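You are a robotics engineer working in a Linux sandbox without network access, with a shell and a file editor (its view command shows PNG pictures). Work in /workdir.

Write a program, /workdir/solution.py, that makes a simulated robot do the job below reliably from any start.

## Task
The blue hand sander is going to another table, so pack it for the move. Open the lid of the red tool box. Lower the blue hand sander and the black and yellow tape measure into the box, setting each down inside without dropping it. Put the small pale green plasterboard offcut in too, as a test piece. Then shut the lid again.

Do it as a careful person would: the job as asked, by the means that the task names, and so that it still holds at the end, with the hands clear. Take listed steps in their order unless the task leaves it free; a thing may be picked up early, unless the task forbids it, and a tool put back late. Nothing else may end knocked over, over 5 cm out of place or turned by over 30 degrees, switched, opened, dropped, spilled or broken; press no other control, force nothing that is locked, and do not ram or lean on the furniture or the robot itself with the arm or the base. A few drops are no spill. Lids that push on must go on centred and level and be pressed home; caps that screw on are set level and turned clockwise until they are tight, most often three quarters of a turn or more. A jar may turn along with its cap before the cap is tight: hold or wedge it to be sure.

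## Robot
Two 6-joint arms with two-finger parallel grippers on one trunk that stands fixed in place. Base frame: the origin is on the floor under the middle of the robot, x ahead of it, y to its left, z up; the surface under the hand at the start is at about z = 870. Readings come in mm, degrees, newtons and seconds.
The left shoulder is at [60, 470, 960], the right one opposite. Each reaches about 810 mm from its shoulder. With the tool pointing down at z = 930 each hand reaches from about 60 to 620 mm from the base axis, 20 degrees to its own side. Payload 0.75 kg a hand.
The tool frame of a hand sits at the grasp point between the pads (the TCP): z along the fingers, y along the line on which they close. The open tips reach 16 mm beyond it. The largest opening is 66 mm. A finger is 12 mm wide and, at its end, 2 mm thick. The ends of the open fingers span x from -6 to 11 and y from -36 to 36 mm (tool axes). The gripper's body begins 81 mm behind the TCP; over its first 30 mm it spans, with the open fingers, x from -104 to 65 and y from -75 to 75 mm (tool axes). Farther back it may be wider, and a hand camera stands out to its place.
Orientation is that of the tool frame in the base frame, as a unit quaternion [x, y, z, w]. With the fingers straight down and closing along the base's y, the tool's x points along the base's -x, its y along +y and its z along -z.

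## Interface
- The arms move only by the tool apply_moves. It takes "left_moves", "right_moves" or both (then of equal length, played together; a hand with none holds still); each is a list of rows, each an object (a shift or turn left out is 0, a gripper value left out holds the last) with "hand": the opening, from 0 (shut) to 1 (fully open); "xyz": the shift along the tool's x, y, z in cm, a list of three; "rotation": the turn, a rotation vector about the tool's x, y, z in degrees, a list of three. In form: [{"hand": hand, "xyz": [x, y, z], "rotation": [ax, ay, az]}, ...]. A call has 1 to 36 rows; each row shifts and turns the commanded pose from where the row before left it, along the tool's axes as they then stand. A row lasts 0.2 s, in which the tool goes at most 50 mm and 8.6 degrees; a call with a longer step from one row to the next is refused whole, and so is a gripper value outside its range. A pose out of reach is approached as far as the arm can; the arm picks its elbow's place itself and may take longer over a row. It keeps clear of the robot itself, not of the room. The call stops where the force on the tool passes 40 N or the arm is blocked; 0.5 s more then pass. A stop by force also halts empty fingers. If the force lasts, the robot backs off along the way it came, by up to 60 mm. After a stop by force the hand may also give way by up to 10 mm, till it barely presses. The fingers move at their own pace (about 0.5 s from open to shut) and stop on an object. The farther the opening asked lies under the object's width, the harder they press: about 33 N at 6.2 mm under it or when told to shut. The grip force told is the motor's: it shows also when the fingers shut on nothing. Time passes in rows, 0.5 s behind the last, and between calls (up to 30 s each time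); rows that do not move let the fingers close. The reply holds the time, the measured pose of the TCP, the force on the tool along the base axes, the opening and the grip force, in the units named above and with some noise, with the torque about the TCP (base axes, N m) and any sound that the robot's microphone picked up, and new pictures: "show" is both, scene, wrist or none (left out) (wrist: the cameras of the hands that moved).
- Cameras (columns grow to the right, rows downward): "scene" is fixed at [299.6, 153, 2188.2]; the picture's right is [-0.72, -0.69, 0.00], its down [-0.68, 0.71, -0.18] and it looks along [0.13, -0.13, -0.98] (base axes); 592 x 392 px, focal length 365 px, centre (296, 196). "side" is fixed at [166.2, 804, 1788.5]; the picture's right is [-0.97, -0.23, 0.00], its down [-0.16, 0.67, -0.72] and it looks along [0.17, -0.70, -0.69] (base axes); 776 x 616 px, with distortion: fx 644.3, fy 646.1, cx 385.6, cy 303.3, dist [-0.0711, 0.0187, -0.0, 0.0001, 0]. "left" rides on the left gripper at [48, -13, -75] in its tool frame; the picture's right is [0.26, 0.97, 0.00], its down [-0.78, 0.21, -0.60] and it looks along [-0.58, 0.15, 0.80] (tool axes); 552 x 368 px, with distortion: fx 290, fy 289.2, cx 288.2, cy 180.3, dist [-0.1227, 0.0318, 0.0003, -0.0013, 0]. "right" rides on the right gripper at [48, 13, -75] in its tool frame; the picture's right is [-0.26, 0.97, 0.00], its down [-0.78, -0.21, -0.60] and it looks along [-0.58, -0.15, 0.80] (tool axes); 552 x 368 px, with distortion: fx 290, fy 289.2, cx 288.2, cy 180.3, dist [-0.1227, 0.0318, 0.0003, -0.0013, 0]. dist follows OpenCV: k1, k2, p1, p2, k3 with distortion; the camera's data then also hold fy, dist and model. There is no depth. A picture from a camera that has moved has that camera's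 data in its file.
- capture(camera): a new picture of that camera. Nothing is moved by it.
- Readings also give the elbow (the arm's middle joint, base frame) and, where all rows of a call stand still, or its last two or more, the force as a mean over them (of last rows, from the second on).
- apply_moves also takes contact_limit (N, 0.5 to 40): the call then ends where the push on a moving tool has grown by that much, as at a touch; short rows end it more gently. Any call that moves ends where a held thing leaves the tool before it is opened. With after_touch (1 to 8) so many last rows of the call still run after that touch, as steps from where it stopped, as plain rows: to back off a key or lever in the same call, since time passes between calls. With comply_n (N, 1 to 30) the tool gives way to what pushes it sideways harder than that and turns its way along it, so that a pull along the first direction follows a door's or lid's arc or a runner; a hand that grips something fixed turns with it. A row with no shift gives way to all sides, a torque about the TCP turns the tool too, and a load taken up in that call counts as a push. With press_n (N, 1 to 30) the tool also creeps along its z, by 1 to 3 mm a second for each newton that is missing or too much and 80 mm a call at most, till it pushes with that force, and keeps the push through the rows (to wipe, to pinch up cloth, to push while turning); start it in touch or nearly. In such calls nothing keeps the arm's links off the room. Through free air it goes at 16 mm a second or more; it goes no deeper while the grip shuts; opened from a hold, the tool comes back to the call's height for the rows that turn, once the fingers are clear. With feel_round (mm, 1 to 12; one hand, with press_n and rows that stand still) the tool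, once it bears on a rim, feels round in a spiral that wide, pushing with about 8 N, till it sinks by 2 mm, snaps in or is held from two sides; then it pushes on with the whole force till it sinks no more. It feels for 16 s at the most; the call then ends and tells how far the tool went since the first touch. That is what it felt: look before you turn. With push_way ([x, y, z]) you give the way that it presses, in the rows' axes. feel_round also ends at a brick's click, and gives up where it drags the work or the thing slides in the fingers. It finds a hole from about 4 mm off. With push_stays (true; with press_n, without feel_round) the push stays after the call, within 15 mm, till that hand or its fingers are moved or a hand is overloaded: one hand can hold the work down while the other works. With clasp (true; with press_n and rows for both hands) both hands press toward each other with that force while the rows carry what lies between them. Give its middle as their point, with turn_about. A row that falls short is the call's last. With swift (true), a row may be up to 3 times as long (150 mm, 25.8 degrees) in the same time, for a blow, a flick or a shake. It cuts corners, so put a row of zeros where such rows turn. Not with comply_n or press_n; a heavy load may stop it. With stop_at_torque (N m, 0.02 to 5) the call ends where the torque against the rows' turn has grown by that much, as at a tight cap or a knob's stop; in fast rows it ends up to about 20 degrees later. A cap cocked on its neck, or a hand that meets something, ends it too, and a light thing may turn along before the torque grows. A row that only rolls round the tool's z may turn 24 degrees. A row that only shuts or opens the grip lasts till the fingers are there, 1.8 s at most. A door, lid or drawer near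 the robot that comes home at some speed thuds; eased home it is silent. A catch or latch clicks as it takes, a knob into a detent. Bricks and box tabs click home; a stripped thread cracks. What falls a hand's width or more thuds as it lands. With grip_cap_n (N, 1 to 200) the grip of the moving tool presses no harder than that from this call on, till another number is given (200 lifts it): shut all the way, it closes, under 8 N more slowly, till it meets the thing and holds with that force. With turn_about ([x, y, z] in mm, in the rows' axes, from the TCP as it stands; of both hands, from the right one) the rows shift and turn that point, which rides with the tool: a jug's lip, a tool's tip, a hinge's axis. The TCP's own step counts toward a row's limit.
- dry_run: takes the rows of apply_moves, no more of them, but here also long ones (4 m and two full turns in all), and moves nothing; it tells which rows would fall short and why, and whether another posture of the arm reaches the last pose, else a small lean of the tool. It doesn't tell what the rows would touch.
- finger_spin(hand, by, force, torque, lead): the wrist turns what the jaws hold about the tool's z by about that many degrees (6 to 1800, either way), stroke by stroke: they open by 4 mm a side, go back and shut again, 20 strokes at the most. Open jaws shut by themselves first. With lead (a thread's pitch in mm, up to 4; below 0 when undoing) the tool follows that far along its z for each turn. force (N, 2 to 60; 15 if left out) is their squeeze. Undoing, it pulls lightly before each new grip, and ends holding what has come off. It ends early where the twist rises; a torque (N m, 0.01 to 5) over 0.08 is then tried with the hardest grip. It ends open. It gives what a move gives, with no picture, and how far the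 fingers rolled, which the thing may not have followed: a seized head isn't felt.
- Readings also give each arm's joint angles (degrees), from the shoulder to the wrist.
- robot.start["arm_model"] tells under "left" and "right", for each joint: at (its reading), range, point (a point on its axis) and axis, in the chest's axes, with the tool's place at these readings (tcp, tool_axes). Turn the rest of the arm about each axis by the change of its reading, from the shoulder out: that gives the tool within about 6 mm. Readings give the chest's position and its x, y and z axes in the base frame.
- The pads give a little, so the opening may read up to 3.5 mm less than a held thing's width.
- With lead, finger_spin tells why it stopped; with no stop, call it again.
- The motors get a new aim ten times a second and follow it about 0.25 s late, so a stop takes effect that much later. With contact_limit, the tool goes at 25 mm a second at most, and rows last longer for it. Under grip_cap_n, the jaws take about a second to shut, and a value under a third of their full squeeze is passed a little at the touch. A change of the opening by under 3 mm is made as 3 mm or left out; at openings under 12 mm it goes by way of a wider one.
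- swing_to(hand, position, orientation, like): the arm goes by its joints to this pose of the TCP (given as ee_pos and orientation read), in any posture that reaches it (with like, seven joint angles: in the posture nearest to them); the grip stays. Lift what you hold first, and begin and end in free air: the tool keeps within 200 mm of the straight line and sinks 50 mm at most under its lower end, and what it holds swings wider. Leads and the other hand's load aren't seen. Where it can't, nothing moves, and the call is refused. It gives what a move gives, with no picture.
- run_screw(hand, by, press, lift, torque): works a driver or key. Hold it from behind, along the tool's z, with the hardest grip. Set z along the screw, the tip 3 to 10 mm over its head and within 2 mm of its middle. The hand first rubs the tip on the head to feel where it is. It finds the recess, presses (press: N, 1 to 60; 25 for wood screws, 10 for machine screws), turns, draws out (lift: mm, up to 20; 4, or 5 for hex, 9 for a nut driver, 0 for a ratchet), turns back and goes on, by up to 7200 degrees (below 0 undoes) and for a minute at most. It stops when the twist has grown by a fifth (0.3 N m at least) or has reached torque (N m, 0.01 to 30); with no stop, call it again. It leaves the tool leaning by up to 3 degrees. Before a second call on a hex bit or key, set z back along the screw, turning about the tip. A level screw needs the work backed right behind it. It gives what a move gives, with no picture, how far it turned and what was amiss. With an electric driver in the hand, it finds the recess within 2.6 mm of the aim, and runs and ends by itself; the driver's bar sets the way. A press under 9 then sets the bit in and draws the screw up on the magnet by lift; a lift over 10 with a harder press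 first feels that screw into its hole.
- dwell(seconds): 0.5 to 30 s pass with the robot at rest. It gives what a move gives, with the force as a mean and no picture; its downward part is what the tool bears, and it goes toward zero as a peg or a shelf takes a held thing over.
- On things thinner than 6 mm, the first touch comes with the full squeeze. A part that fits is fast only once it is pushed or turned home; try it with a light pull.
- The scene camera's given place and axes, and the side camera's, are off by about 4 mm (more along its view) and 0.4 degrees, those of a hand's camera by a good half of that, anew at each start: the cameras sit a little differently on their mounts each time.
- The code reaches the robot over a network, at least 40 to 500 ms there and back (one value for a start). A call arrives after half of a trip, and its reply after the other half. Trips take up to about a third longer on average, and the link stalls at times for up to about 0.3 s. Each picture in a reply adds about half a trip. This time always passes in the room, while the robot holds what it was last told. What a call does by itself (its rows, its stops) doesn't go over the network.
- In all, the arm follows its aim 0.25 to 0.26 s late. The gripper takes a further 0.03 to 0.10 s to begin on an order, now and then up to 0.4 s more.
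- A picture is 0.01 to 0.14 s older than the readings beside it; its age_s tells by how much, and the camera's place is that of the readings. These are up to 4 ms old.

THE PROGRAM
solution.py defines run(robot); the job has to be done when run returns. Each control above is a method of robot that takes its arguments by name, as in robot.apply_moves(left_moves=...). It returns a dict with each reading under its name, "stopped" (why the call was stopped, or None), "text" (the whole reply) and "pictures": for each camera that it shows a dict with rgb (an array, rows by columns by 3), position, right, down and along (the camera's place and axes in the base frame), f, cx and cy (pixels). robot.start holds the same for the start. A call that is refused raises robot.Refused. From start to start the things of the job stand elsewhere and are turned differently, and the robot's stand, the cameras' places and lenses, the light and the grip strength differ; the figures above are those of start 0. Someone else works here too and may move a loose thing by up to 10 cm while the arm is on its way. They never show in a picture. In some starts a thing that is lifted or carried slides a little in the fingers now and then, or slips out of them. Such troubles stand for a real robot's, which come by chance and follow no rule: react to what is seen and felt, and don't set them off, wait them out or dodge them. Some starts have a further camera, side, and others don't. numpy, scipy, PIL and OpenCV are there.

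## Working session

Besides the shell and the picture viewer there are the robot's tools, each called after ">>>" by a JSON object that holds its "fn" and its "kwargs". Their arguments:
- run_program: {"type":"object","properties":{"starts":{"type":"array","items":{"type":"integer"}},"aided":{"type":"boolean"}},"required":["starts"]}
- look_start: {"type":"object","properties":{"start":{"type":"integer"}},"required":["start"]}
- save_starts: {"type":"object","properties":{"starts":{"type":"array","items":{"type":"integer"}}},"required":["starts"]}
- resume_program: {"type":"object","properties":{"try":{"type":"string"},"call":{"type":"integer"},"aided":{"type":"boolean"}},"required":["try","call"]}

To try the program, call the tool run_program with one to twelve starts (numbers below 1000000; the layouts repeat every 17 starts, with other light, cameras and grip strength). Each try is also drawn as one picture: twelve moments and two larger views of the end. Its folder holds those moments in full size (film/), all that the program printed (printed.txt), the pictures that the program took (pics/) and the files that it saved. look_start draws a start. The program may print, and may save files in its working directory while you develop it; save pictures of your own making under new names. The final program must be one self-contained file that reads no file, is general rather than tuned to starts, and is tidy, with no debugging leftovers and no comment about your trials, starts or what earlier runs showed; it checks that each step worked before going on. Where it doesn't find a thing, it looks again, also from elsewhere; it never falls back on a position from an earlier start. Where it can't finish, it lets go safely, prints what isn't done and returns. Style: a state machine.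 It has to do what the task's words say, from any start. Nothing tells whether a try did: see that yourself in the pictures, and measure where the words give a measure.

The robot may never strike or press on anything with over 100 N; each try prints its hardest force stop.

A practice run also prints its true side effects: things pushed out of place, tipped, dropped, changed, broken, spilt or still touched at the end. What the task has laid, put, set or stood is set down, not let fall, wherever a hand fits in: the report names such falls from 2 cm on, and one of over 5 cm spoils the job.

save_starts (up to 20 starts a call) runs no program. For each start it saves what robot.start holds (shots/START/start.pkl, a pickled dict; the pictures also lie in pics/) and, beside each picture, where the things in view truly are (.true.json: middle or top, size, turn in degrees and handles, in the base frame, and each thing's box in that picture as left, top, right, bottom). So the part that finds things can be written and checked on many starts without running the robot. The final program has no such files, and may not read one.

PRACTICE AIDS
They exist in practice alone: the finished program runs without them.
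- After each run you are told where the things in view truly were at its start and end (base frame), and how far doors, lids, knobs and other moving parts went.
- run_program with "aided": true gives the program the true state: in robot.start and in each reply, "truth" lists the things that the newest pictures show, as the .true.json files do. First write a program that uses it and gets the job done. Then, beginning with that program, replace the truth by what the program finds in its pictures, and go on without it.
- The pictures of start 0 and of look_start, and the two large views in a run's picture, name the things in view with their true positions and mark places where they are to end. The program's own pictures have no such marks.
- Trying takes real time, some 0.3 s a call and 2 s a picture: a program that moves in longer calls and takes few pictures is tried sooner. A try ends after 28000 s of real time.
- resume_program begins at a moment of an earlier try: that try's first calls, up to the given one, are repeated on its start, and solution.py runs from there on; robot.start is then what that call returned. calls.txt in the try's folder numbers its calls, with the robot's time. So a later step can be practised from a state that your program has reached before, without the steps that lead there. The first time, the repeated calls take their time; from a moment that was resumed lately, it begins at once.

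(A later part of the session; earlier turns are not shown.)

View /workdir/runs/046_start190/map.png

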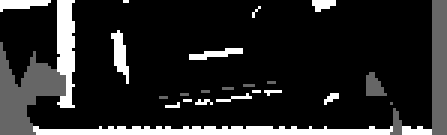

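>>> {"fn": "run_program", "kwargs": {"starts": [340000,341701,343402,345103,346804,348505,350206,351907,353608,355309,357010,358711]}}

```text
start 340000: the program ran to its end; ended at 360 s after 225 calls; force stops 0; side effects: none; picture: runs/047_start340000/film.png
truly, at the start (base frame, mm): fitter's tool box lid middle [464.0, -23.0, 1037.0], turned to -0.0 degrees (shut 0.0, open 105.0); hand sander middle [462.0, 330.0, 911.0], turned -107.0 degrees; fitter's tool box middle [465.0, -23.0, 931.0], turned -109.0 degrees; tape measure middle [443.0, -432.0, 903.0], turned -113.0 degrees; plasterboard offcut middle [655.0, -442.0, 880.0], turned -29.0 degrees; steel pipe middle [577.0, 522.0, 902.0], turned -90.0 degrees
truly, at the end (base frame, mm): fitter's tool box lid middle [475.0, -26.0, 1037.0], turned to -0.0 degrees (shut 0.0, open 105.0); hand sander middle [478.0, 63.0, 915.0], turned -110.0 degrees; fitter's tool box middle [476.0, -26.0, 931.0], turned -110.0 degrees; tape measure middle [509.0, -64.0, 907.0], turned -156.0 degrees; plasterboard offcut middle [426.0, -133.0, 880.0], turned 39.0 degrees; steel pipe middle [577.0, 522.0, 902.0], turned -90.0 degrees
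truly, parts that move: fitter's tool box lid turns from 0 (shut) to 105 (open) degrees: -0 at the start, -0 to 105 on the way, -0 at the end
the sander, the tape measure and the offcut are in the box, and its lid is shut

start 341701: the program ran to its end; ended at 472 s after 238 calls; force stops 0; side effects: none; picture: runs/047_start341701/film.png
truly, at the start (base frame, mm): fitter's tool box lid middle [448.0, 41.0, 1037.0], turned to -0.0 degrees (shut 0.0, open 105.0); hand sander middle [462.0, 420.0, 911.0], turned 142.0 degrees; fitter's tool box middle [449.0, 41.0, 931.0], turned -85.0 degrees; tape measure middle [538.0, -342.0, 903.0], turned 75.0 degrees; plasterboard offcut middle [643.0, -345.0, 880.0], turned -106.0 degrees; steel pipe middle [527.0, 572.0, 902.0], turned -90.0 degrees
truly, at the end (base frame, mm): fitter's tool box lid middle [449.0, 43.0, 1037.0], turned to -0.0 degrees (shut 0.0, open 105.0); hand sander middle [398.0, 123.0, 915.0], turned 98.0 degrees; fitter's tool box middle [450.0, 43.0, 931.0], turned -83.0 degrees; tape measure middle [494.0, 11.0, 907.0], turned 66.0 degrees; plasterboard offcut middle [455.0, -75.0, 880.0], turned 52.0 degrees; steel pipe middle [527.0, 572.0, 902.0], turned -90.0 degrees
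truly, parts that move: fitter's tool box lid turns from 0 (shut) to 105 (open) degrees: -0 at the start, -0 to 105 on the way, -0 at the end
the sander, the tape measure and the offcut are in the box, and its lid is shut

start 343402: the program ran to its end; ended at 341 s after 201 calls; force stops 0; side effects: none; picture: runs/047_start343402/film.png
truly, at the start (base frame, mm): fitter's tool box lid middle [418.0, -46.0, 1037.0], turned to -0.0 degrees (shut 0.0, open 105.0); hand sander middle [390.0, 271.0, 911.0], turned 173.0 degrees; fitter's tool box middle [419.0, -46.0, 931.0], turned -91.0 degrees; tape measure middle [502.0, -336.0, 903.0], turned 57.0 degrees; plasterboard offcut middle [617.0, -373.0, 880.0], turned 143.0 degrees; steel pipe middle [527.0, 522.0, 902.0], turned -90.0 degrees
truly, at the end (base frame, mm): fitter's tool box lid middle [422.0, -49.0, 1037.0], turned to -0.0 degrees (shut 0.0, open 105.0); hand sander middle [388.0, 39.0, 915.0], turned 88.0 degrees; fitter's tool box middle [423.0, -49.0, 931.0], turned -92.0 degrees; tape measure middle [463.0, -82.0, 907.0], turned 41.0 degrees; plasterboard offcut middle [402.0, -163.0, 880.0], turned 57.0 degrees; steel pipe middle [527.0, 522.0, 902.0], turned -90.0 degrees
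truly, parts that move: fitter's tool box lid turns from 0 (shut) to 105 (open) degrees: -0 at the start, -0 to 105 on the way, -0 at the end
the sander, the tape measure and the offcut are in the box, and its lid is shut

start 345103: the program ran to its end; ended at 376 s after 228 calls; force stops 0; side effects: none; picture: runs/047_start345103/film.png
truly, at the start (base frame, mm): fitter's tool box lid middle [419.0, 10.0, 1037.0], turned to -0.0 degrees (shut 0.0, open 105.0); hand sander middle [449.0, 328.0, 911.0], turned -174.0 degrees; fitter's tool box middle [420.0, 10.0, 931.0], turned -82.0 degrees; tape measure middle [335.0, -369.0, 903.0], turned -72.0 degrees; plasterboard offcut middle [672.0, -339.0, 880.0], turned -68.0 degrees; steel pipe middle [527.0, 522.0, 902.0], turned -90.0 degrees
truly, at the end (base frame, mm): fitter's tool box lid middle [432.0, 10.0, 1037.0], turned to -0.0 degrees (shut 0.0, open 105.0); hand sander middle [390.0, 94.0, 915.0], turned 98.0 degrees; fitter's tool box middle [433.0, 10.0, 931.0], turned -82.0 degrees; tape measure middle [479.0, -15.0, 907.0], turned -128.0 degrees; plasterboard offcut middle [433.0, -107.0, 880.0], turned 52.0 degrees; steel pipe middle [527.0, 522.0, 902.0], turned -90.0 degrees
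truly, parts that move: fitter's tool box lid turns from 0 (shut) to 105 (open) degrees: -0 at the start, -0 to 105 on the way, -0 at the end
the sander, the tape measure and the offcut are in the box, and its lid is shut

start 346804: the program ran to its end; ended at 390 s after 242 calls; force stops 0; side effects: none; picture: runs/047_start346804/film.png
truly, at the start (base frame, mm): fitter's tool box lid middle [411.0, -89.0, 1037.0], turned to -0.0 degrees (shut 0.0, open 105.0); hand sander middle [391.0, 343.0, 911.0], turned -21.0 degrees; fitter's tool box middle [412.0, -89.0, 931.0], turned -87.0 degrees; tape measure middle [383.0, -456.0, 903.0], turned -154.0 degrees; plasterboard offcut middle [624.0, -307.0, 880.0], turned -107.0 degrees; steel pipe middle [527.0, 472.0, 902.0], turned -90.0 degrees
truly, at the end (base frame, mm): fitter's tool box lid middle [422.0, -84.0, 1037.0], turned to -0.0 degrees (shut 0.0, open 105.0); hand sander middle [389.0, -17.0, 915.0], turned -87.0 degrees; fitter's tool box middle [423.0, -83.0, 931.0], turned -87.0 degrees; tape measure middle [469.0, -111.0, 907.0], turned -133.0 degrees; plasterboard offcut middle [419.0, -203.0, 880.0], turned -117.0 degrees; steel pipe middle [527.0, 472.0, 902.0], turned -90.0 degrees
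truly, parts that move: fitter's tool box lid turns from 0 (shut) to 105 (open) degrees: -0 at the start, -0 to 105 on the way, -0 at the end
pick: the plasterboard offcut has moved
the sander, the tape measure and the offcut are in the box, and its lid is shut

start 348505: the program ran to its end; ended at 453 s after 243 calls; force stops 0; side effects: none; picture: runs/047_start348505/film.png
truly, at the start (base frame, mm): fitter's tool box lid middle [438.0, -90.0, 1037.0], turned to -0.0 degrees (shut 0.0, open 105.0); hand sander middle [417.0, 277.0, 911.0], turned 139.0 degrees; fitter's tool box middle [439.0, -90.0, 931.0], turned -79.0 degrees; tape measure middle [542.0, -366.0, 903.0], turned -41.0 degrees; plasterboard offcut middle [665.0, -301.0, 880.0], turned 2.0 degrees; steel pipe middle [527.0, 472.0, 902.0], turned -90.0 degrees
truly, at the end (base frame, mm): fitter's tool box lid middle [441.0, -76.0, 1037.0], turned to -0.0 degrees (shut 0.0, open 105.0); hand sander middle [398.0, 2.0, 915.0], turned 101.0 degrees; fitter's tool box middle [442.0, -76.0, 931.0], turned -80.0 degrees; tape measure middle [487.0, -102.0, 907.0], turned -125.0 degrees; plasterboard offcut middle [445.0, -185.0, 880.0], turned 55.0 degrees; steel pipe middle [527.0, 472.0, 902.0], turned -90.0 degrees
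truly, parts that move: fitter's tool box lid turns from 0 (shut) to 105 (open) degrees: -0 at the start, -0 to 105 on the way, -0 at the end
the sander, the tape measure and the offcut are in the box, and its lid is shut

start 350206: the program ran to its end; ended at 379 s after 202 calls; force stops 0; side effects: none; picture: runs/047_start350206/film.png
truly, at the start (base frame, mm): fitter's tool box lid middle [469.0, -70.0, 1037.0], turned to -0.0 degrees (shut 0.0, open 105.0); hand sander middle [442.0, 225.0, 911.0], turned -16.0 degrees; fitter's tool box middle [470.0, -70.0, 931.0], turned -90.0 degrees; tape measure middle [442.0, -454.0, 903.0], turned -83.0 degrees; plasterboard offcut middle [639.0, -328.0, 880.0], turned -7.0 degrees; steel pipe middle [527.0, 472.0, 902.0], turned -90.0 degrees
truly, at the end (base frame, mm): fitter's tool box lid middle [480.0, -73.0, 1039.0], turned to -0.0 degrees (shut 0.0, open 105.0); hand sander middle [456.0, 4.0, 917.0], turned -91.0 degrees; fitter's tool box middle [483.0, -73.0, 934.0], turned -92.0 degrees; tape measure middle [525.0, -111.0, 910.0], turned 39.0 degrees; plasterboard offcut middle [469.0, -190.0, 882.0], turned 43.0 degrees; steel pipe middle [527.0, 472.0, 902.0], turned -90.0 degrees
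truly, parts that move: fitter's tool box lid turns from 0 (shut) to 105 (open) degrees: -0 at the start, -0 to 105 on the way, -0 at the end
the sander, the tape measure and the offcut are in the box, and its lid is shut

start 351907: the program ran to its end; ended at 356 s after 192 calls; force stops 0; side effects: none; picture: runs/047_start351907/film.png
truly, at the start (base frame, mm): fitter's tool box lid middle [372.0, -100.0, 1037.0], turned to -0.0 degrees (shut 0.0, open 105.0); hand sander middle [359.0, 277.0, 911.0], turned 45.0 degrees; fitter's tool box middle [373.0, -100.0, 931.0], turned -89.0 degrees; tape measure middle [293.0, -348.0, 903.0], turned 26.0 degrees; plasterboard offcut middle [650.0, -468.0, 880.0], turned 27.0 degrees; steel pipe middle [477.0, 472.0, 902.0], turned -90.0 degrees
truly, at the end (base frame, mm): fitter's tool box lid middle [387.0, -97.0, 1037.0], turned to -0.0 degrees (shut 0.0, open 105.0); hand sander middle [355.0, -11.0, 915.0], turned -92.0 degrees; fitter's tool box middle [388.0, -97.0, 931.0], turned -92.0 degrees; tape measure middle [428.0, -126.0, 907.0], turned 56.0 degrees; plasterboard offcut middle [385.0, -229.0, 880.0], turned -92.0 degrees; steel pipe middle [477.0, 472.0, 902.0], turned -90.0 degrees
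truly, parts that move: fitter's tool box lid turns from 0 (shut) to 105 (open) degrees: -0 at the start, -0 to 105 on the way, -0 at the end
the sander, the tape measure and the offcut are in the box, and its lid is shut

start 353608: the program ran to its end; ended at 415 s after 233 calls; force stops 0; side effects: none; picture: runs/047_start353608/film.png
truly, at the start (base frame, mm): fitter's tool box lid middle [401.0, -1.0, 1037.0], turned to -0.0 degrees (shut 0.0, open 105.0); hand sander middle [395.0, 401.0, 911.0], turned -62.0 degrees; fitter's tool box middle [402.0, -1.0, 931.0], turned -81.0 degrees; tape measure middle [493.0, -399.0, 903.0], turned -18.0 degrees; plasterboard offcut middle [654.0, -355.0, 880.0], turned -46.0 degrees; steel pipe middle [527.0, 572.0, 902.0], turned -90.0 degrees
truly, at the end (base frame, mm): fitter's tool box lid middle [408.0, -2.0, 1037.0], turned to -0.0 degrees (shut 0.0, open 105.0); hand sander middle [359.0, 77.0, 915.0], turned -79.0 degrees; fitter's tool box middle [409.0, -1.0, 931.0], turned -80.0 degrees; tape measure middle [451.0, -24.0, 907.0], turned 53.0 degrees; plasterboard offcut middle [419.0, -120.0, 880.0], turned 69.0 degrees; steel pipe middle [527.0, 572.0, 902.0], turned -90.0 degrees
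truly, parts that move: fitter's tool box lid turns from 0 (shut) to 105 (open) degrees: -0 at the start, -0 to 105 on the way, -0 at the end
approach: the hand sander is not where it was expected
the sander, the tape measure and the offcut are in the box, and its lid is shut

start 355309: the program ran to its end; ended at 386 s after 241 calls; force stops 0; side effects: none; picture: runs/047_start355309/film.png
truly, at the start (base frame, mm): fitter's tool box lid middle [370.0, -119.0, 1037.0], turned to -0.0 degrees (shut 0.0, open 105.0); hand sander middle [388.0, 211.0, 911.0], turned -172.0 degrees; fitter's tool box middle [371.0, -119.0, 931.0], turned -104.0 degrees; tape measure middle [326.0, -495.0, 903.0], turned -92.0 degrees; plasterboard offcut middle [598.0, -311.0, 880.0], turned 77.0 degrees; steel pipe middle [477.0, 472.0, 902.0], turned -90.0 degrees
truly, at the end (base frame, mm): fitter's tool box lid middle [383.0, -119.0, 1037.0], turned to -0.0 degrees (shut 0.0, open 105.0); hand sander middle [367.0, -22.0, 915.0], turned -104.0 degrees; fitter's tool box middle [384.0, -119.0, 931.0], turned -104.0 degrees; tape measure middle [421.0, -156.0, 907.0], turned -151.0 degrees; plasterboard offcut middle [345.0, -230.0, 880.0], turned 29.0 degrees; steel pipe middle [477.0, 472.0, 902.0], turned -90.0 degrees
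truly, parts that move: fitter's tool box lid turns from 0 (shut) to 105 (open) degrees: -0 at the start, -0 to 105 on the way, -0 at the end
the sander, the tape measure and the offcut are in the box, and its lid is shut

start 357010: the program ran to its end; ended at 423 s after 238 calls; force stops 0; side effects: none; picture: runs/047_start357010/film.png
truly, at the start (base frame, mm): fitter's tool box lid middle [437.0, -44.0, 1037.0], turned to -0.0 degrees (shut 0.0, open 105.0); hand sander middle [500.0, 284.0, 911.0], turned -50.0 degrees; fitter's tool box middle [438.0, -44.0, 931.0], turned -102.0 degrees; tape measure middle [400.0, -341.0, 903.0], turned 55.0 degrees; plasterboard offcut middle [651.0, -441.0, 880.0], turned 75.0 degrees; steel pipe middle [577.0, 472.0, 902.0], turned -90.0 degrees
truly, at the end (base frame, mm): fitter's tool box lid middle [442.0, -43.0, 1037.0], turned to -0.0 degrees (shut 0.0, open 105.0); hand sander middle [434.0, 49.0, 915.0], turned -103.0 degrees; fitter's tool box middle [443.0, -43.0, 931.0], turned -103.0 degrees; tape measure middle [480.0, -75.0, 907.0], turned 32.0 degrees; plasterboard offcut middle [406.0, -154.0, 880.0], turned 47.0 degrees; steel pipe middle [577.0, 472.0, 902.0], turned -90.0 degrees
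truly, parts that move: fitter's tool box lid turns from 0 (shut) to 105 (open) degrees: -0 at the start, -0 to 105 on the way, -0 at the end
approach: the plasterboard offcut is not where it was expected
the sander, the tape measure and the offcut are in the box, and its lid is shut

start 358711: the program ran to its end; ended at 386 s after 233 calls; force stops 0; side effects: none; picture: runs/047_start358711/film.png
truly, at the start (base frame, mm): fitter's tool box lid middle [393.0, -76.0, 1037.0], turned to -0.0 degrees (shut 0.0, open 105.0); hand sander middle [454.0, 261.0, 911.0], turned -109.0 degrees; fitter's tool box middle [394.0, -76.0, 931.0], turned -91.0 degrees; tape measure middle [309.0, -413.0, 903.0], turned 26.0 degrees; plasterboard offcut middle [644.0, -341.0, 880.0], turned -130.0 degrees; steel pipe middle [477.0, 472.0, 902.0], turned -90.0 degrees
truly, at the end (base frame, mm): fitter's tool box lid middle [402.0, -71.0, 1037.0], turned to -0.0 degrees (shut 0.0, open 105.0); hand sander middle [373.0, 15.0, 915.0], turned -92.0 degrees; fitter's tool box middle [403.0, -71.0, 931.0], turned -92.0 degrees; tape measure middle [442.0, -100.0, 907.0], turned 42.0 degrees; plasterboard offcut middle [385.0, -189.0, 880.0], turned -123.0 degrees; steel pipe middle [477.0, 472.0, 902.0], turned -90.0 degrees
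truly, parts that move: fitter's tool box lid turns from 0 (shut) to 105 (open) degrees: -0 at the start, -0 to 105 on the way, -0 at the end
the sander, the tape measure and the offcut are in the box, and its lid is shut
```

View /workdir/runs/047_start350206/film.png

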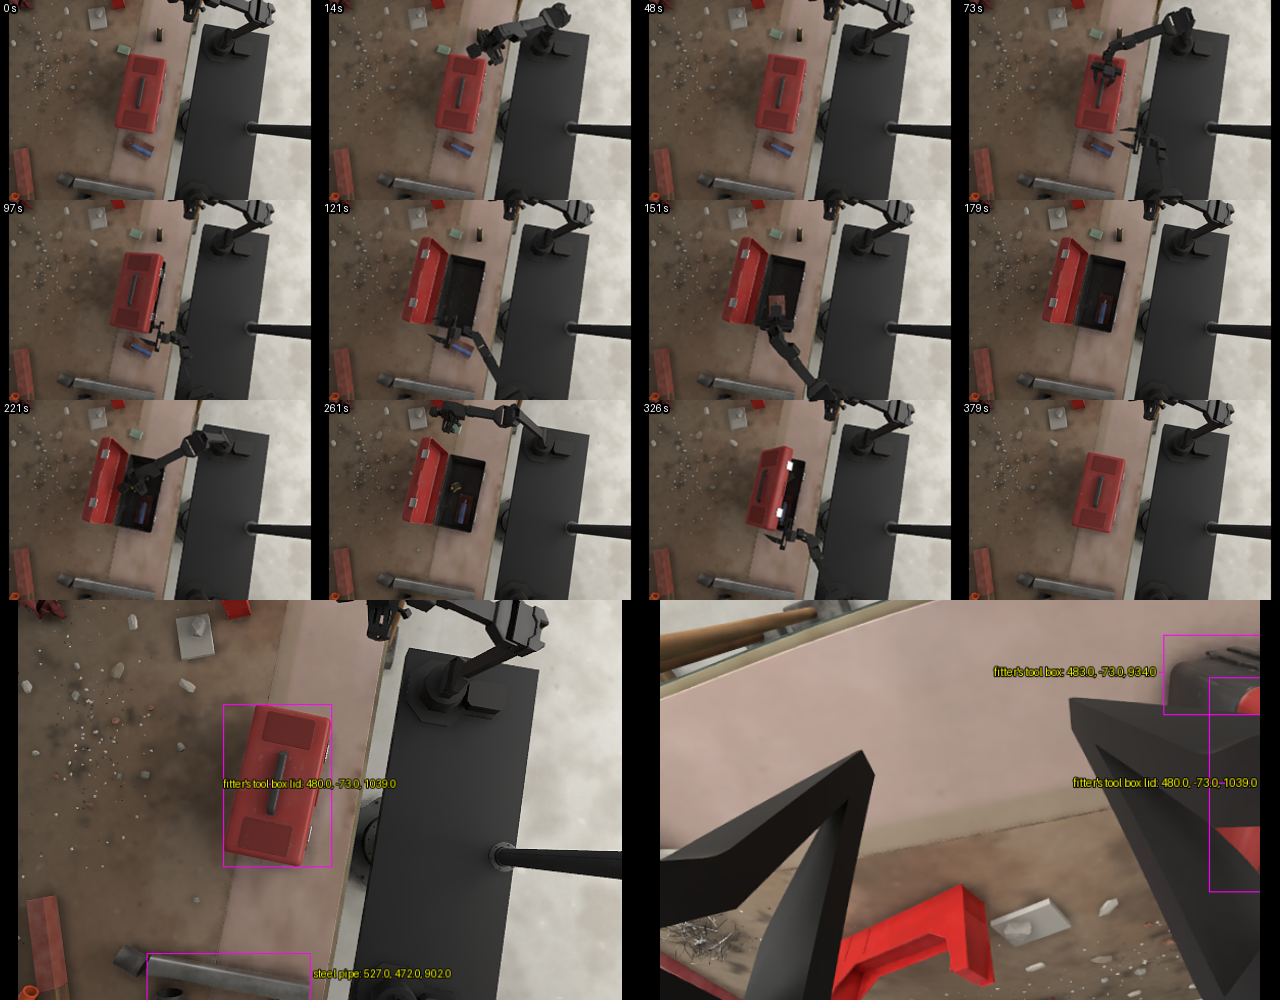

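>>> {"fn": "run_program", "kwargs": {"starts": [360412,362113,363814,365515,367216,510006,612005,714013,816007,918001,765014,595016]}}

```text
start 360412: the program ran to its end; ended at 401 s after 254 calls; force stops 0; side effects: none; picture: runs/048_start360412/film.png
truly, at the start (base frame, mm): fitter's tool box lid middle [415.0, 44.0, 1037.0], turned to -0.0 degrees (shut 0.0, open 105.0); hand sander middle [475.0, 380.0, 911.0], turned -119.0 degrees; fitter's tool box middle [416.0, 44.0, 931.0], turned -84.0 degrees; tape measure middle [438.0, -367.0, 903.0], turned -114.0 degrees; plasterboard offcut middle [614.0, -282.0, 880.0], turned -144.0 degrees; steel pipe middle [527.0, 572.0, 902.0], turned -90.0 degrees
truly, at the end (base frame, mm): fitter's tool box lid middle [419.0, 46.0, 1037.0], turned to -0.0 degrees (shut 0.0, open 105.0); hand sander middle [373.0, 127.0, 915.0], turned 97.0 degrees; fitter's tool box middle [420.0, 46.0, 931.0], turned -82.0 degrees; tape measure middle [463.0, 19.0, 907.0], turned -113.0 degrees; plasterboard offcut middle [412.0, -74.0, 880.0], turned -127.0 degrees; steel pipe middle [527.0, 572.0, 902.0], turned -90.0 degrees
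truly, parts that move: fitter's tool box lid turns from 0 (shut) to 105 (open) degrees: -0 at the start, -0 to 105 on the way, -0 at the end
the sander, the tape measure and the offcut are in the box, and its lid is shut

start 362113: the program ran to its end; ended at 373 s after 235 calls; force stops 0; side effects: none; picture: runs/048_start362113/film.png
truly, at the start (base frame, mm): fitter's tool box lid middle [361.0, -42.0, 1037.0], turned to -0.0 degrees (shut 0.0, open 105.0); hand sander middle [433.0, 289.0, 911.0], turned 38.0 degrees; fitter's tool box middle [362.0, -42.0, 931.0], turned -84.0 degrees; tape measure middle [552.0, -418.0, 903.0], turned -109.0 degrees; plasterboard offcut middle [724.0, -358.0, 880.0], turned 158.0 degrees; steel pipe middle [527.0, 472.0, 902.0], turned -90.0 degrees
truly, at the end (base frame, mm): fitter's tool box lid middle [374.0, -32.0, 1037.0], turned to -0.0 degrees (shut 0.0, open 105.0); hand sander middle [339.0, 56.0, 915.0], turned -83.0 degrees; fitter's tool box middle [375.0, -31.0, 931.0], turned -83.0 degrees; tape measure middle [422.0, -51.0, 907.0], turned -129.0 degrees; plasterboard offcut middle [377.0, -147.0, 880.0], turned -114.0 degrees; steel pipe middle [527.0, 472.0, 902.0], turned -90.0 degrees
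truly, parts that move: fitter's tool box lid turns from 0 (shut) to 105 (open) degrees: -0 at the start, -0 to 105 on the way, -0 at the end
the sander, the tape measure and the offcut are in the box, and its lid is shut

start 363814: the program ran to its end; ended at 380 s after 244 calls; force stops 0; side effects: none; picture: runs/048_start363814/film.png
truly, at the start (base frame, mm): fitter's tool box lid middle [385.0, -16.0, 1037.0], turned to -0.0 degrees (shut 0.0, open 105.0); hand sander middle [480.0, 327.0, 911.0], turned -92.0 degrees; fitter's tool box middle [386.0, -16.0, 931.0], turned -97.0 degrees; tape measure middle [501.0, -391.0, 903.0], turned -118.0 degrees; plasterboard offcut middle [665.0, -495.0, 880.0], turned 116.0 degrees; steel pipe middle [527.0, 472.0, 902.0], turned -90.0 degrees
truly, at the end (base frame, mm): fitter's tool box lid middle [394.0, -18.0, 1037.0], turned to -0.0 degrees (shut 0.0, open 105.0); hand sander middle [373.0, 74.0, 915.0], turned -99.0 degrees; fitter's tool box middle [395.0, -18.0, 931.0], turned -98.0 degrees; tape measure middle [432.0, -47.0, 907.0], turned -146.0 degrees; plasterboard offcut middle [365.0, -132.0, 880.0], turned -130.0 degrees; steel pipe middle [527.0, 472.0, 902.0], turned -90.0 degrees
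truly, parts that move: fitter's tool box lid turns from 0 (shut) to 105 (open) degrees: -0 at the start, -0 to 105 on the way, -0 at the end
the sander, the tape measure and the offcut are in the box, and its lid is shut

start 365515: the program ran to its end; ended at 324 s after 201 calls; force stops 0; side effects: none; picture: runs/048_start365515/film.png
truly, at the start (base frame, mm): fitter's tool box lid middle [379.0, 0.0, 1037.0], turned to -0.0 degrees (shut 0.0, open 105.0); hand sander middle [466.0, 328.0, 911.0], turned 75.0 degrees; fitter's tool box middle [380.0, 0.0, 931.0], turned -101.0 degrees; tape measure middle [357.0, -301.0, 903.0], turned -163.0 degrees; plasterboard offcut middle [592.0, -334.0, 880.0], turned -178.0 degrees; steel pipe middle [527.0, 522.0, 902.0], turned -90.0 degrees
truly, at the end (base frame, mm): fitter's tool box lid middle [398.0, 20.0, 1037.0], turned to -0.0 degrees (shut 0.0, open 105.0); hand sander middle [386.0, 116.0, 915.0], turned 82.0 degrees; fitter's tool box middle [399.0, 19.0, 931.0], turned -99.0 degrees; plasterboard offcut middle [372.0, -93.0, 880.0], turned -145.0 degrees; steel pipe middle [527.0, 522.0, 902.0], turned -90.0 degrees
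truly, parts that move: fitter's tool box lid turns from 0 (shut) to 105 (open) degrees: -0 at the start, -0 to 105 on the way, -0 at the end
the sander, the tape measure and the offcut are in the box, and its lid is shut

start 367216: the program ran to its end; ended at 352 s after 170 calls; force stops 0; side effects: none; picture: runs/048_start367216/film.png
truly, at the start (base frame, mm): fitter's tool box lid middle [464.0, -73.0, 1037.0], turned to -0.0 degrees (shut 0.0, open 105.0); hand sander middle [503.0, 276.0, 911.0], turned 17.0 degrees; fitter's tool box middle [465.0, -73.0, 931.0], turned -88.0 degrees; tape measure middle [391.0, -465.0, 903.0], turned 0.0 degrees; plasterboard offcut middle [719.0, -457.0, 880.0], turned -62.0 degrees; steel pipe middle [577.0, 422.0, 902.0], turned -90.0 degrees
truly, at the end (base frame, mm): fitter's tool box lid middle [467.0, -75.0, 1037.0], turned to -0.0 degrees (shut 0.0, open 105.0); hand sander middle [434.0, -6.0, 915.0], turned -90.0 degrees; fitter's tool box middle [468.0, -75.0, 931.0], turned -90.0 degrees; tape measure middle [509.0, -101.0, 907.0], turned 45.0 degrees; plasterboard offcut middle [807.0, -423.0, 880.0], turned -43.0 degrees; steel pipe middle [577.0, 422.0, 902.0], turned -90.0 degrees
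truly, parts that move: fitter's tool box lid turns from 0 (shut) to 105 (open) degrees: -0 at the start, -0 to 105 on the way, -0 at the end
approach: the hand can't get at the plasterboard offcut
not done: the plasterboard offcut is not in the box

start 510006: the program ran to its end; ended at 380 s after 215 calls; force stops 0; side effects: none; picture: runs/048_start510006/film.png
truly, at the start (base frame, mm): fitter's tool box lid middle [469.0, -70.0, 1037.0], turned to -0.0 degrees (shut 0.0, open 105.0); hand sander middle [442.0, 225.0, 911.0], turned -16.0 degrees; fitter's tool box middle [470.0, -70.0, 931.0], turned -90.0 degrees; tape measure middle [442.0, -454.0, 903.0], turned -83.0 degrees; plasterboard offcut middle [639.0, -328.0, 880.0], turned -7.0 degrees; steel pipe middle [527.0, 472.0, 902.0], turned -90.0 degrees
truly, at the end (base frame, mm): fitter's tool box lid middle [474.0, -71.0, 1037.0], turned to -0.0 degrees (shut 0.0, open 105.0); hand sander middle [446.0, 8.0, 915.0], turned -92.0 degrees; fitter's tool box middle [475.0, -71.0, 931.0], turned -91.0 degrees; tape measure middle [515.0, -106.0, 907.0], turned 44.0 degrees; plasterboard offcut middle [457.0, -190.0, 880.0], turned 44.0 degrees; steel pipe middle [527.0, 472.0, 902.0], turned -90.0 degrees
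truly, parts that move: fitter's tool box lid turns from 0 (shut) to 105 (open) degrees: -0 at the start, -0 to 105 on the way, -0 at the end
the sander, the tape measure and the offcut are in the box, and its lid is shut

start 612005: the program ran to its end; ended at 429 s after 226 calls; force stops 0; side effects: none; picture: runs/048_start612005/film.png
truly, at the start (base frame, mm): fitter's tool box lid middle [438.0, -90.0, 1037.0], turned to -0.0 degrees (shut 0.0, open 105.0); hand sander middle [417.0, 277.0, 911.0], turned 139.0 degrees; fitter's tool box middle [439.0, -90.0, 931.0], turned -79.0 degrees; tape measure middle [542.0, -366.0, 903.0], turned -41.0 degrees; plasterboard offcut middle [665.0, -301.0, 880.0], turned 2.0 degrees; steel pipe middle [527.0, 472.0, 902.0], turned -90.0 degrees
truly, at the end (base frame, mm): fitter's tool box lid middle [450.0, -76.0, 1037.0], turned to -0.0 degrees (shut 0.0, open 105.0); hand sander middle [401.0, 6.0, 915.0], turned 102.0 degrees; fitter's tool box middle [451.0, -76.0, 931.0], turned -80.0 degrees; tape measure middle [492.0, -100.0, 907.0], turned -109.0 degrees; plasterboard offcut middle [465.0, -190.0, 880.0], turned 71.0 degrees; steel pipe middle [527.0, 472.0, 902.0], turned -90.0 degrees
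truly, parts that move: fitter's tool box lid turns from 0 (shut) to 105 (open) degrees: -0 at the start, -0 to 105 on the way, -0 at the end
the sander, the tape measure and the offcut are in the box, and its lid is shut

start 714013: the program ran to its end; ended at 464 s after 230 calls; force stops 0; side effects: none; picture: runs/048_start714013/film.png
truly, at the start (base frame, mm): fitter's tool box lid middle [361.0, -42.0, 1037.0], turned to -0.0 degrees (shut 0.0, open 105.0); hand sander middle [433.0, 289.0, 911.0], turned 38.0 degrees; fitter's tool box middle [362.0, -42.0, 931.0], turned -84.0 degrees; tape measure middle [552.0, -418.0, 903.0], turned -109.0 degrees; plasterboard offcut middle [724.0, -358.0, 880.0], turned 158.0 degrees; steel pipe middle [527.0, 472.0, 902.0], turned -90.0 degrees
truly, at the end (base frame, mm): fitter's tool box lid middle [375.0, -25.0, 1037.0], turned to -0.0 degrees (shut 0.0, open 105.0); hand sander middle [338.0, 61.0, 915.0], turned -83.0 degrees; fitter's tool box middle [376.0, -25.0, 931.0], turned -84.0 degrees; tape measure middle [426.0, -47.0, 907.0], turned -130.0 degrees; plasterboard offcut middle [381.0, -140.0, 880.0], turned -115.0 degrees; steel pipe middle [527.0, 472.0, 902.0], turned -90.0 degrees
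truly, parts that move: fitter's tool box lid turns from 0 (shut) to 105 (open) degrees: -0 at the start, -0 to 105 on the way, -0 at the end
the sander, the tape measure and the offcut are in the box, and its lid is shut

start 816007: the program ran to its end; ended at 390 s after 195 calls; force stops 0; side effects: none; picture: runs/048_start816007/film.png
truly, at the start (base frame, mm): fitter's tool box lid middle [372.0, -100.0, 1037.0], turned to -0.0 degrees (shut 0.0, open 105.0); hand sander middle [359.0, 277.0, 911.0], turned 45.0 degrees; fitter's tool box middle [373.0, -100.0, 931.0], turned -89.0 degrees; tape measure middle [293.0, -348.0, 903.0], turned 26.0 degrees; plasterboard offcut middle [650.0, -468.0, 880.0], turned 27.0 degrees; steel pipe middle [477.0, 472.0, 902.0], turned -90.0 degrees
truly, at the end (base frame, mm): fitter's tool box lid middle [388.0, -103.0, 1037.0], turned to -0.0 degrees (shut 0.0, open 105.0); hand sander middle [353.0, -17.0, 915.0], turned -92.0 degrees; fitter's tool box middle [389.0, -103.0, 931.0], turned -92.0 degrees; tape measure middle [433.0, -136.0, 907.0], turned 42.0 degrees; plasterboard offcut middle [410.0, -238.0, 880.0], turned -76.0 degrees; steel pipe middle [477.0, 472.0, 902.0], turned -90.0 degrees
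truly, parts that move: fitter's tool box lid turns from 0 (shut) to 105 (open) degrees: -0 at the start, -0 to 105 on the way, -0 at the end
the sander, the tape measure and the offcut are in the box, and its lid is shut

start 918001: the program ran to its end; ended at 392 s after 258 calls; force stops 0; side effects: none; picture: runs/048_start918001/film.png
truly, at the start (base frame, mm): fitter's tool box lid middle [448.0, 41.0, 1037.0], turned to -0.0 degrees (shut 0.0, open 105.0); hand sander middle [462.0, 420.0, 911.0], turned 142.0 degrees; fitter's tool box middle [449.0, 41.0, 931.0], turned -85.0 degrees; tape measure middle [538.0, -342.0, 903.0], turned 75.0 degrees; plasterboard offcut middle [643.0, -345.0, 880.0], turned -106.0 degrees; steel pipe middle [527.0, 572.0, 902.0], turned -90.0 degrees
truly, at the end (base frame, mm): fitter's tool box lid middle [459.0, 45.0, 1037.0], turned to -0.0 degrees (shut 0.0, open 105.0); hand sander middle [416.0, 129.0, 915.0], turned 97.0 degrees; fitter's tool box middle [461.0, 45.0, 931.0], turned -83.0 degrees; tape measure middle [499.0, 14.0, 907.0], turned 65.0 degrees; plasterboard offcut middle [462.0, -74.0, 880.0], turned 51.0 degrees; steel pipe middle [527.0, 572.0, 902.0], turned -90.0 degrees
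truly, parts that move: fitter's tool box lid turns from 0 (shut) to 105 (open) degrees: -0 at the start, -0 to 105 on the way, -0 at the end
approach: the hand sander is not where it was expected
the sander, the tape measure and the offcut are in the box, and its lid is shut

start 765014: the program ran to its end; ended at 404 s after 233 calls; force stops 0; side effects: none; picture: runs/048_start765014/film.png
truly, at the start (base frame, mm): fitter's tool box lid middle [385.0, -16.0, 1037.0], turned to -0.0 degrees (shut 0.0, open 105.0); hand sander middle [480.0, 327.0, 911.0], turned -92.0 degrees; fitter's tool box middle [386.0, -16.0, 931.0], turned -97.0 degrees; tape measure middle [501.0, -391.0, 903.0], turned -118.0 degrees; plasterboard offcut middle [665.0, -495.0, 880.0], turned 116.0 degrees; steel pipe middle [527.0, 472.0, 902.0], turned -90.0 degrees
truly, at the end (base frame, mm): fitter's tool box lid middle [399.0, -19.0, 1037.0], turned to -0.0 degrees (shut 0.0, open 105.0); hand sander middle [377.0, 71.0, 915.0], turned -99.0 degrees; fitter's tool box middle [400.0, -19.0, 931.0], turned -99.0 degrees; tape measure middle [440.0, -50.0, 907.0], turned -144.0 degrees; plasterboard offcut middle [372.0, -135.0, 880.0], turned -129.0 degrees; steel pipe middle [527.0, 472.0, 902.0], turned -90.0 degrees
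truly, parts that move: fitter's tool box lid turns from 0 (shut) to 105 (open) degrees: -0 at the start, -0 to 105 on the way, -0 at the end
the sander, the tape measure and the offcut are in the box, and its lid is shut

start 595016: the program ran to its end; ended at 457 s after 247 calls; force stops 0; side effects: none; picture: runs/048_start595016/film.png
truly, at the start (base frame, mm): fitter's tool box lid middle [464.0, -73.0, 1037.0], turned to -0.0 degrees (shut 0.0, open 105.0); hand sander middle [503.0, 276.0, 911.0], turned 17.0 degrees; fitter's tool box middle [465.0, -73.0, 931.0], turned -88.0 degrees; tape measure middle [391.0, -465.0, 903.0], turned 0.0 degrees; plasterboard offcut middle [719.0, -457.0, 880.0], turned -62.0 degrees; steel pipe middle [577.0, 422.0, 902.0], turned -90.0 degrees
truly, at the end (base frame, mm): fitter's tool box lid middle [471.0, -76.0, 1037.0], turned to -0.0 degrees (shut 0.0, open 105.0); hand sander middle [436.0, 7.0, 915.0], turned -90.0 degrees; fitter's tool box middle [472.0, -76.0, 931.0], turned -90.0 degrees; tape measure middle [509.0, -103.0, 907.0], turned 44.0 degrees; plasterboard offcut middle [459.0, -192.0, 880.0], turned -119.0 degrees; steel pipe middle [577.0, 422.0, 902.0], turned -90.0 degrees
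truly, parts that move: fitter's tool box lid turns from 0 (shut) to 105 (open) degrees: -0 at the start, -0 to 105 on the way, -0 at the end
ease_shut: the left arm was stopped (stopped in row 3 (right hand): the held thing left the tool; the commanded pose is now the measured one)
the sander, the tape measure and the offcut are in the box, and its lid is shut
```

```bash
cd /workdir && cp solution.py dev/final_v2.py && ls runs/048_start595016 runs/048_start595016/film; tail -45 runs/048_start595016/calls.txt | cut -c1-260; echo; head -30 runs/048_start367216/calls.txt | cut -c1-200
```

```text
runs/048_start595016:
calls.txt
film
film.png
pics
printed.txt
solution.py

runs/048_start595016/film:
00_0s.png
01_27s.png
02_63s.png
03_85s.png
04_119s.png
05_157s.png
06_204s.png
07_253s.png
08_325s.png
09_371s.png
10_420s.png
11_457s.png
203 374.9 s apply_moves
204 376.5 s apply_moves
205 377.6 s apply_moves
206 379.2 s apply_moves
207 381.2 s apply_moves
208 382.4 s apply_moves
209 383.8 s apply_moves
210 385.4 s apply_moves
211 388.0 s apply_moves
212 389.3 s apply_moves
213 396.6 s apply_moves
214 397.9 s apply_moves
215 398.2 s capture
216 399.8 s apply_moves
217 400.9 s apply_moves
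218 404.5 s apply_moves
219 404.8 s capture
220 408.2 s apply_moves
221 409.7 s apply_moves
222 410.9 s apply_moves
223 412.4 s apply_moves
224 413.5 s apply_moves
225 414.5 s apply_moves
226 415.6 s apply_moves
227 417.1 s apply_moves
228 418.9 s apply_moves
229 420.0 s apply_moves
230 421.4 s apply_moves
231 422.9 s apply_moves
232 425.4 s apply_moves
233 426.9 s apply_moves
234 428.3 s apply_moves
235 430.0 s apply_moves
236 432.1 s apply_moves
237 433.1 s apply_moves
238 434.1 s apply_moves
239 435.2 s apply_moves
240 436.2 s apply_moves
241 437.7 s apply_moves
242 439.3 s apply_moves
243 445.3 s apply_moves
244 447.4 s apply_moves
245 455.6 s apply_moves
246 456.6 s apply_moves
247 456.9 s capture

1 0.2 s capture
2 5.5 s apply_moves
3 6.1 s capture
4 6.8 s capture
5 12.0 s apply_moves
6 16.0 s apply_moves
7 16.4 s capture
8 17.2 s capture
9 21.2 s apply_moves
10 27.7 s apply_moves
11 28.1 s capture
12 29.9 s apply_moves
13 31.4 s apply_moves
14 32.7 s apply_moves
15 34.1 s apply_moves
16 35.4 s apply_moves
17 38.1 s apply_moves
18 39.5 s apply_moves
19 43.7 s apply_moves
20 44.2 s capture
21 50.9 s apply_moves
22 59.1 s apply_moves
23 60.6 s apply_moves
24 64.4 s apply_moves
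25 64.9 s capture
26 69.7 s apply_moves
27 71.0 s apply_moves
28 72.4 s apply_moves
29 73.8 s apply_moves
30 75.3 s apply_moves
```

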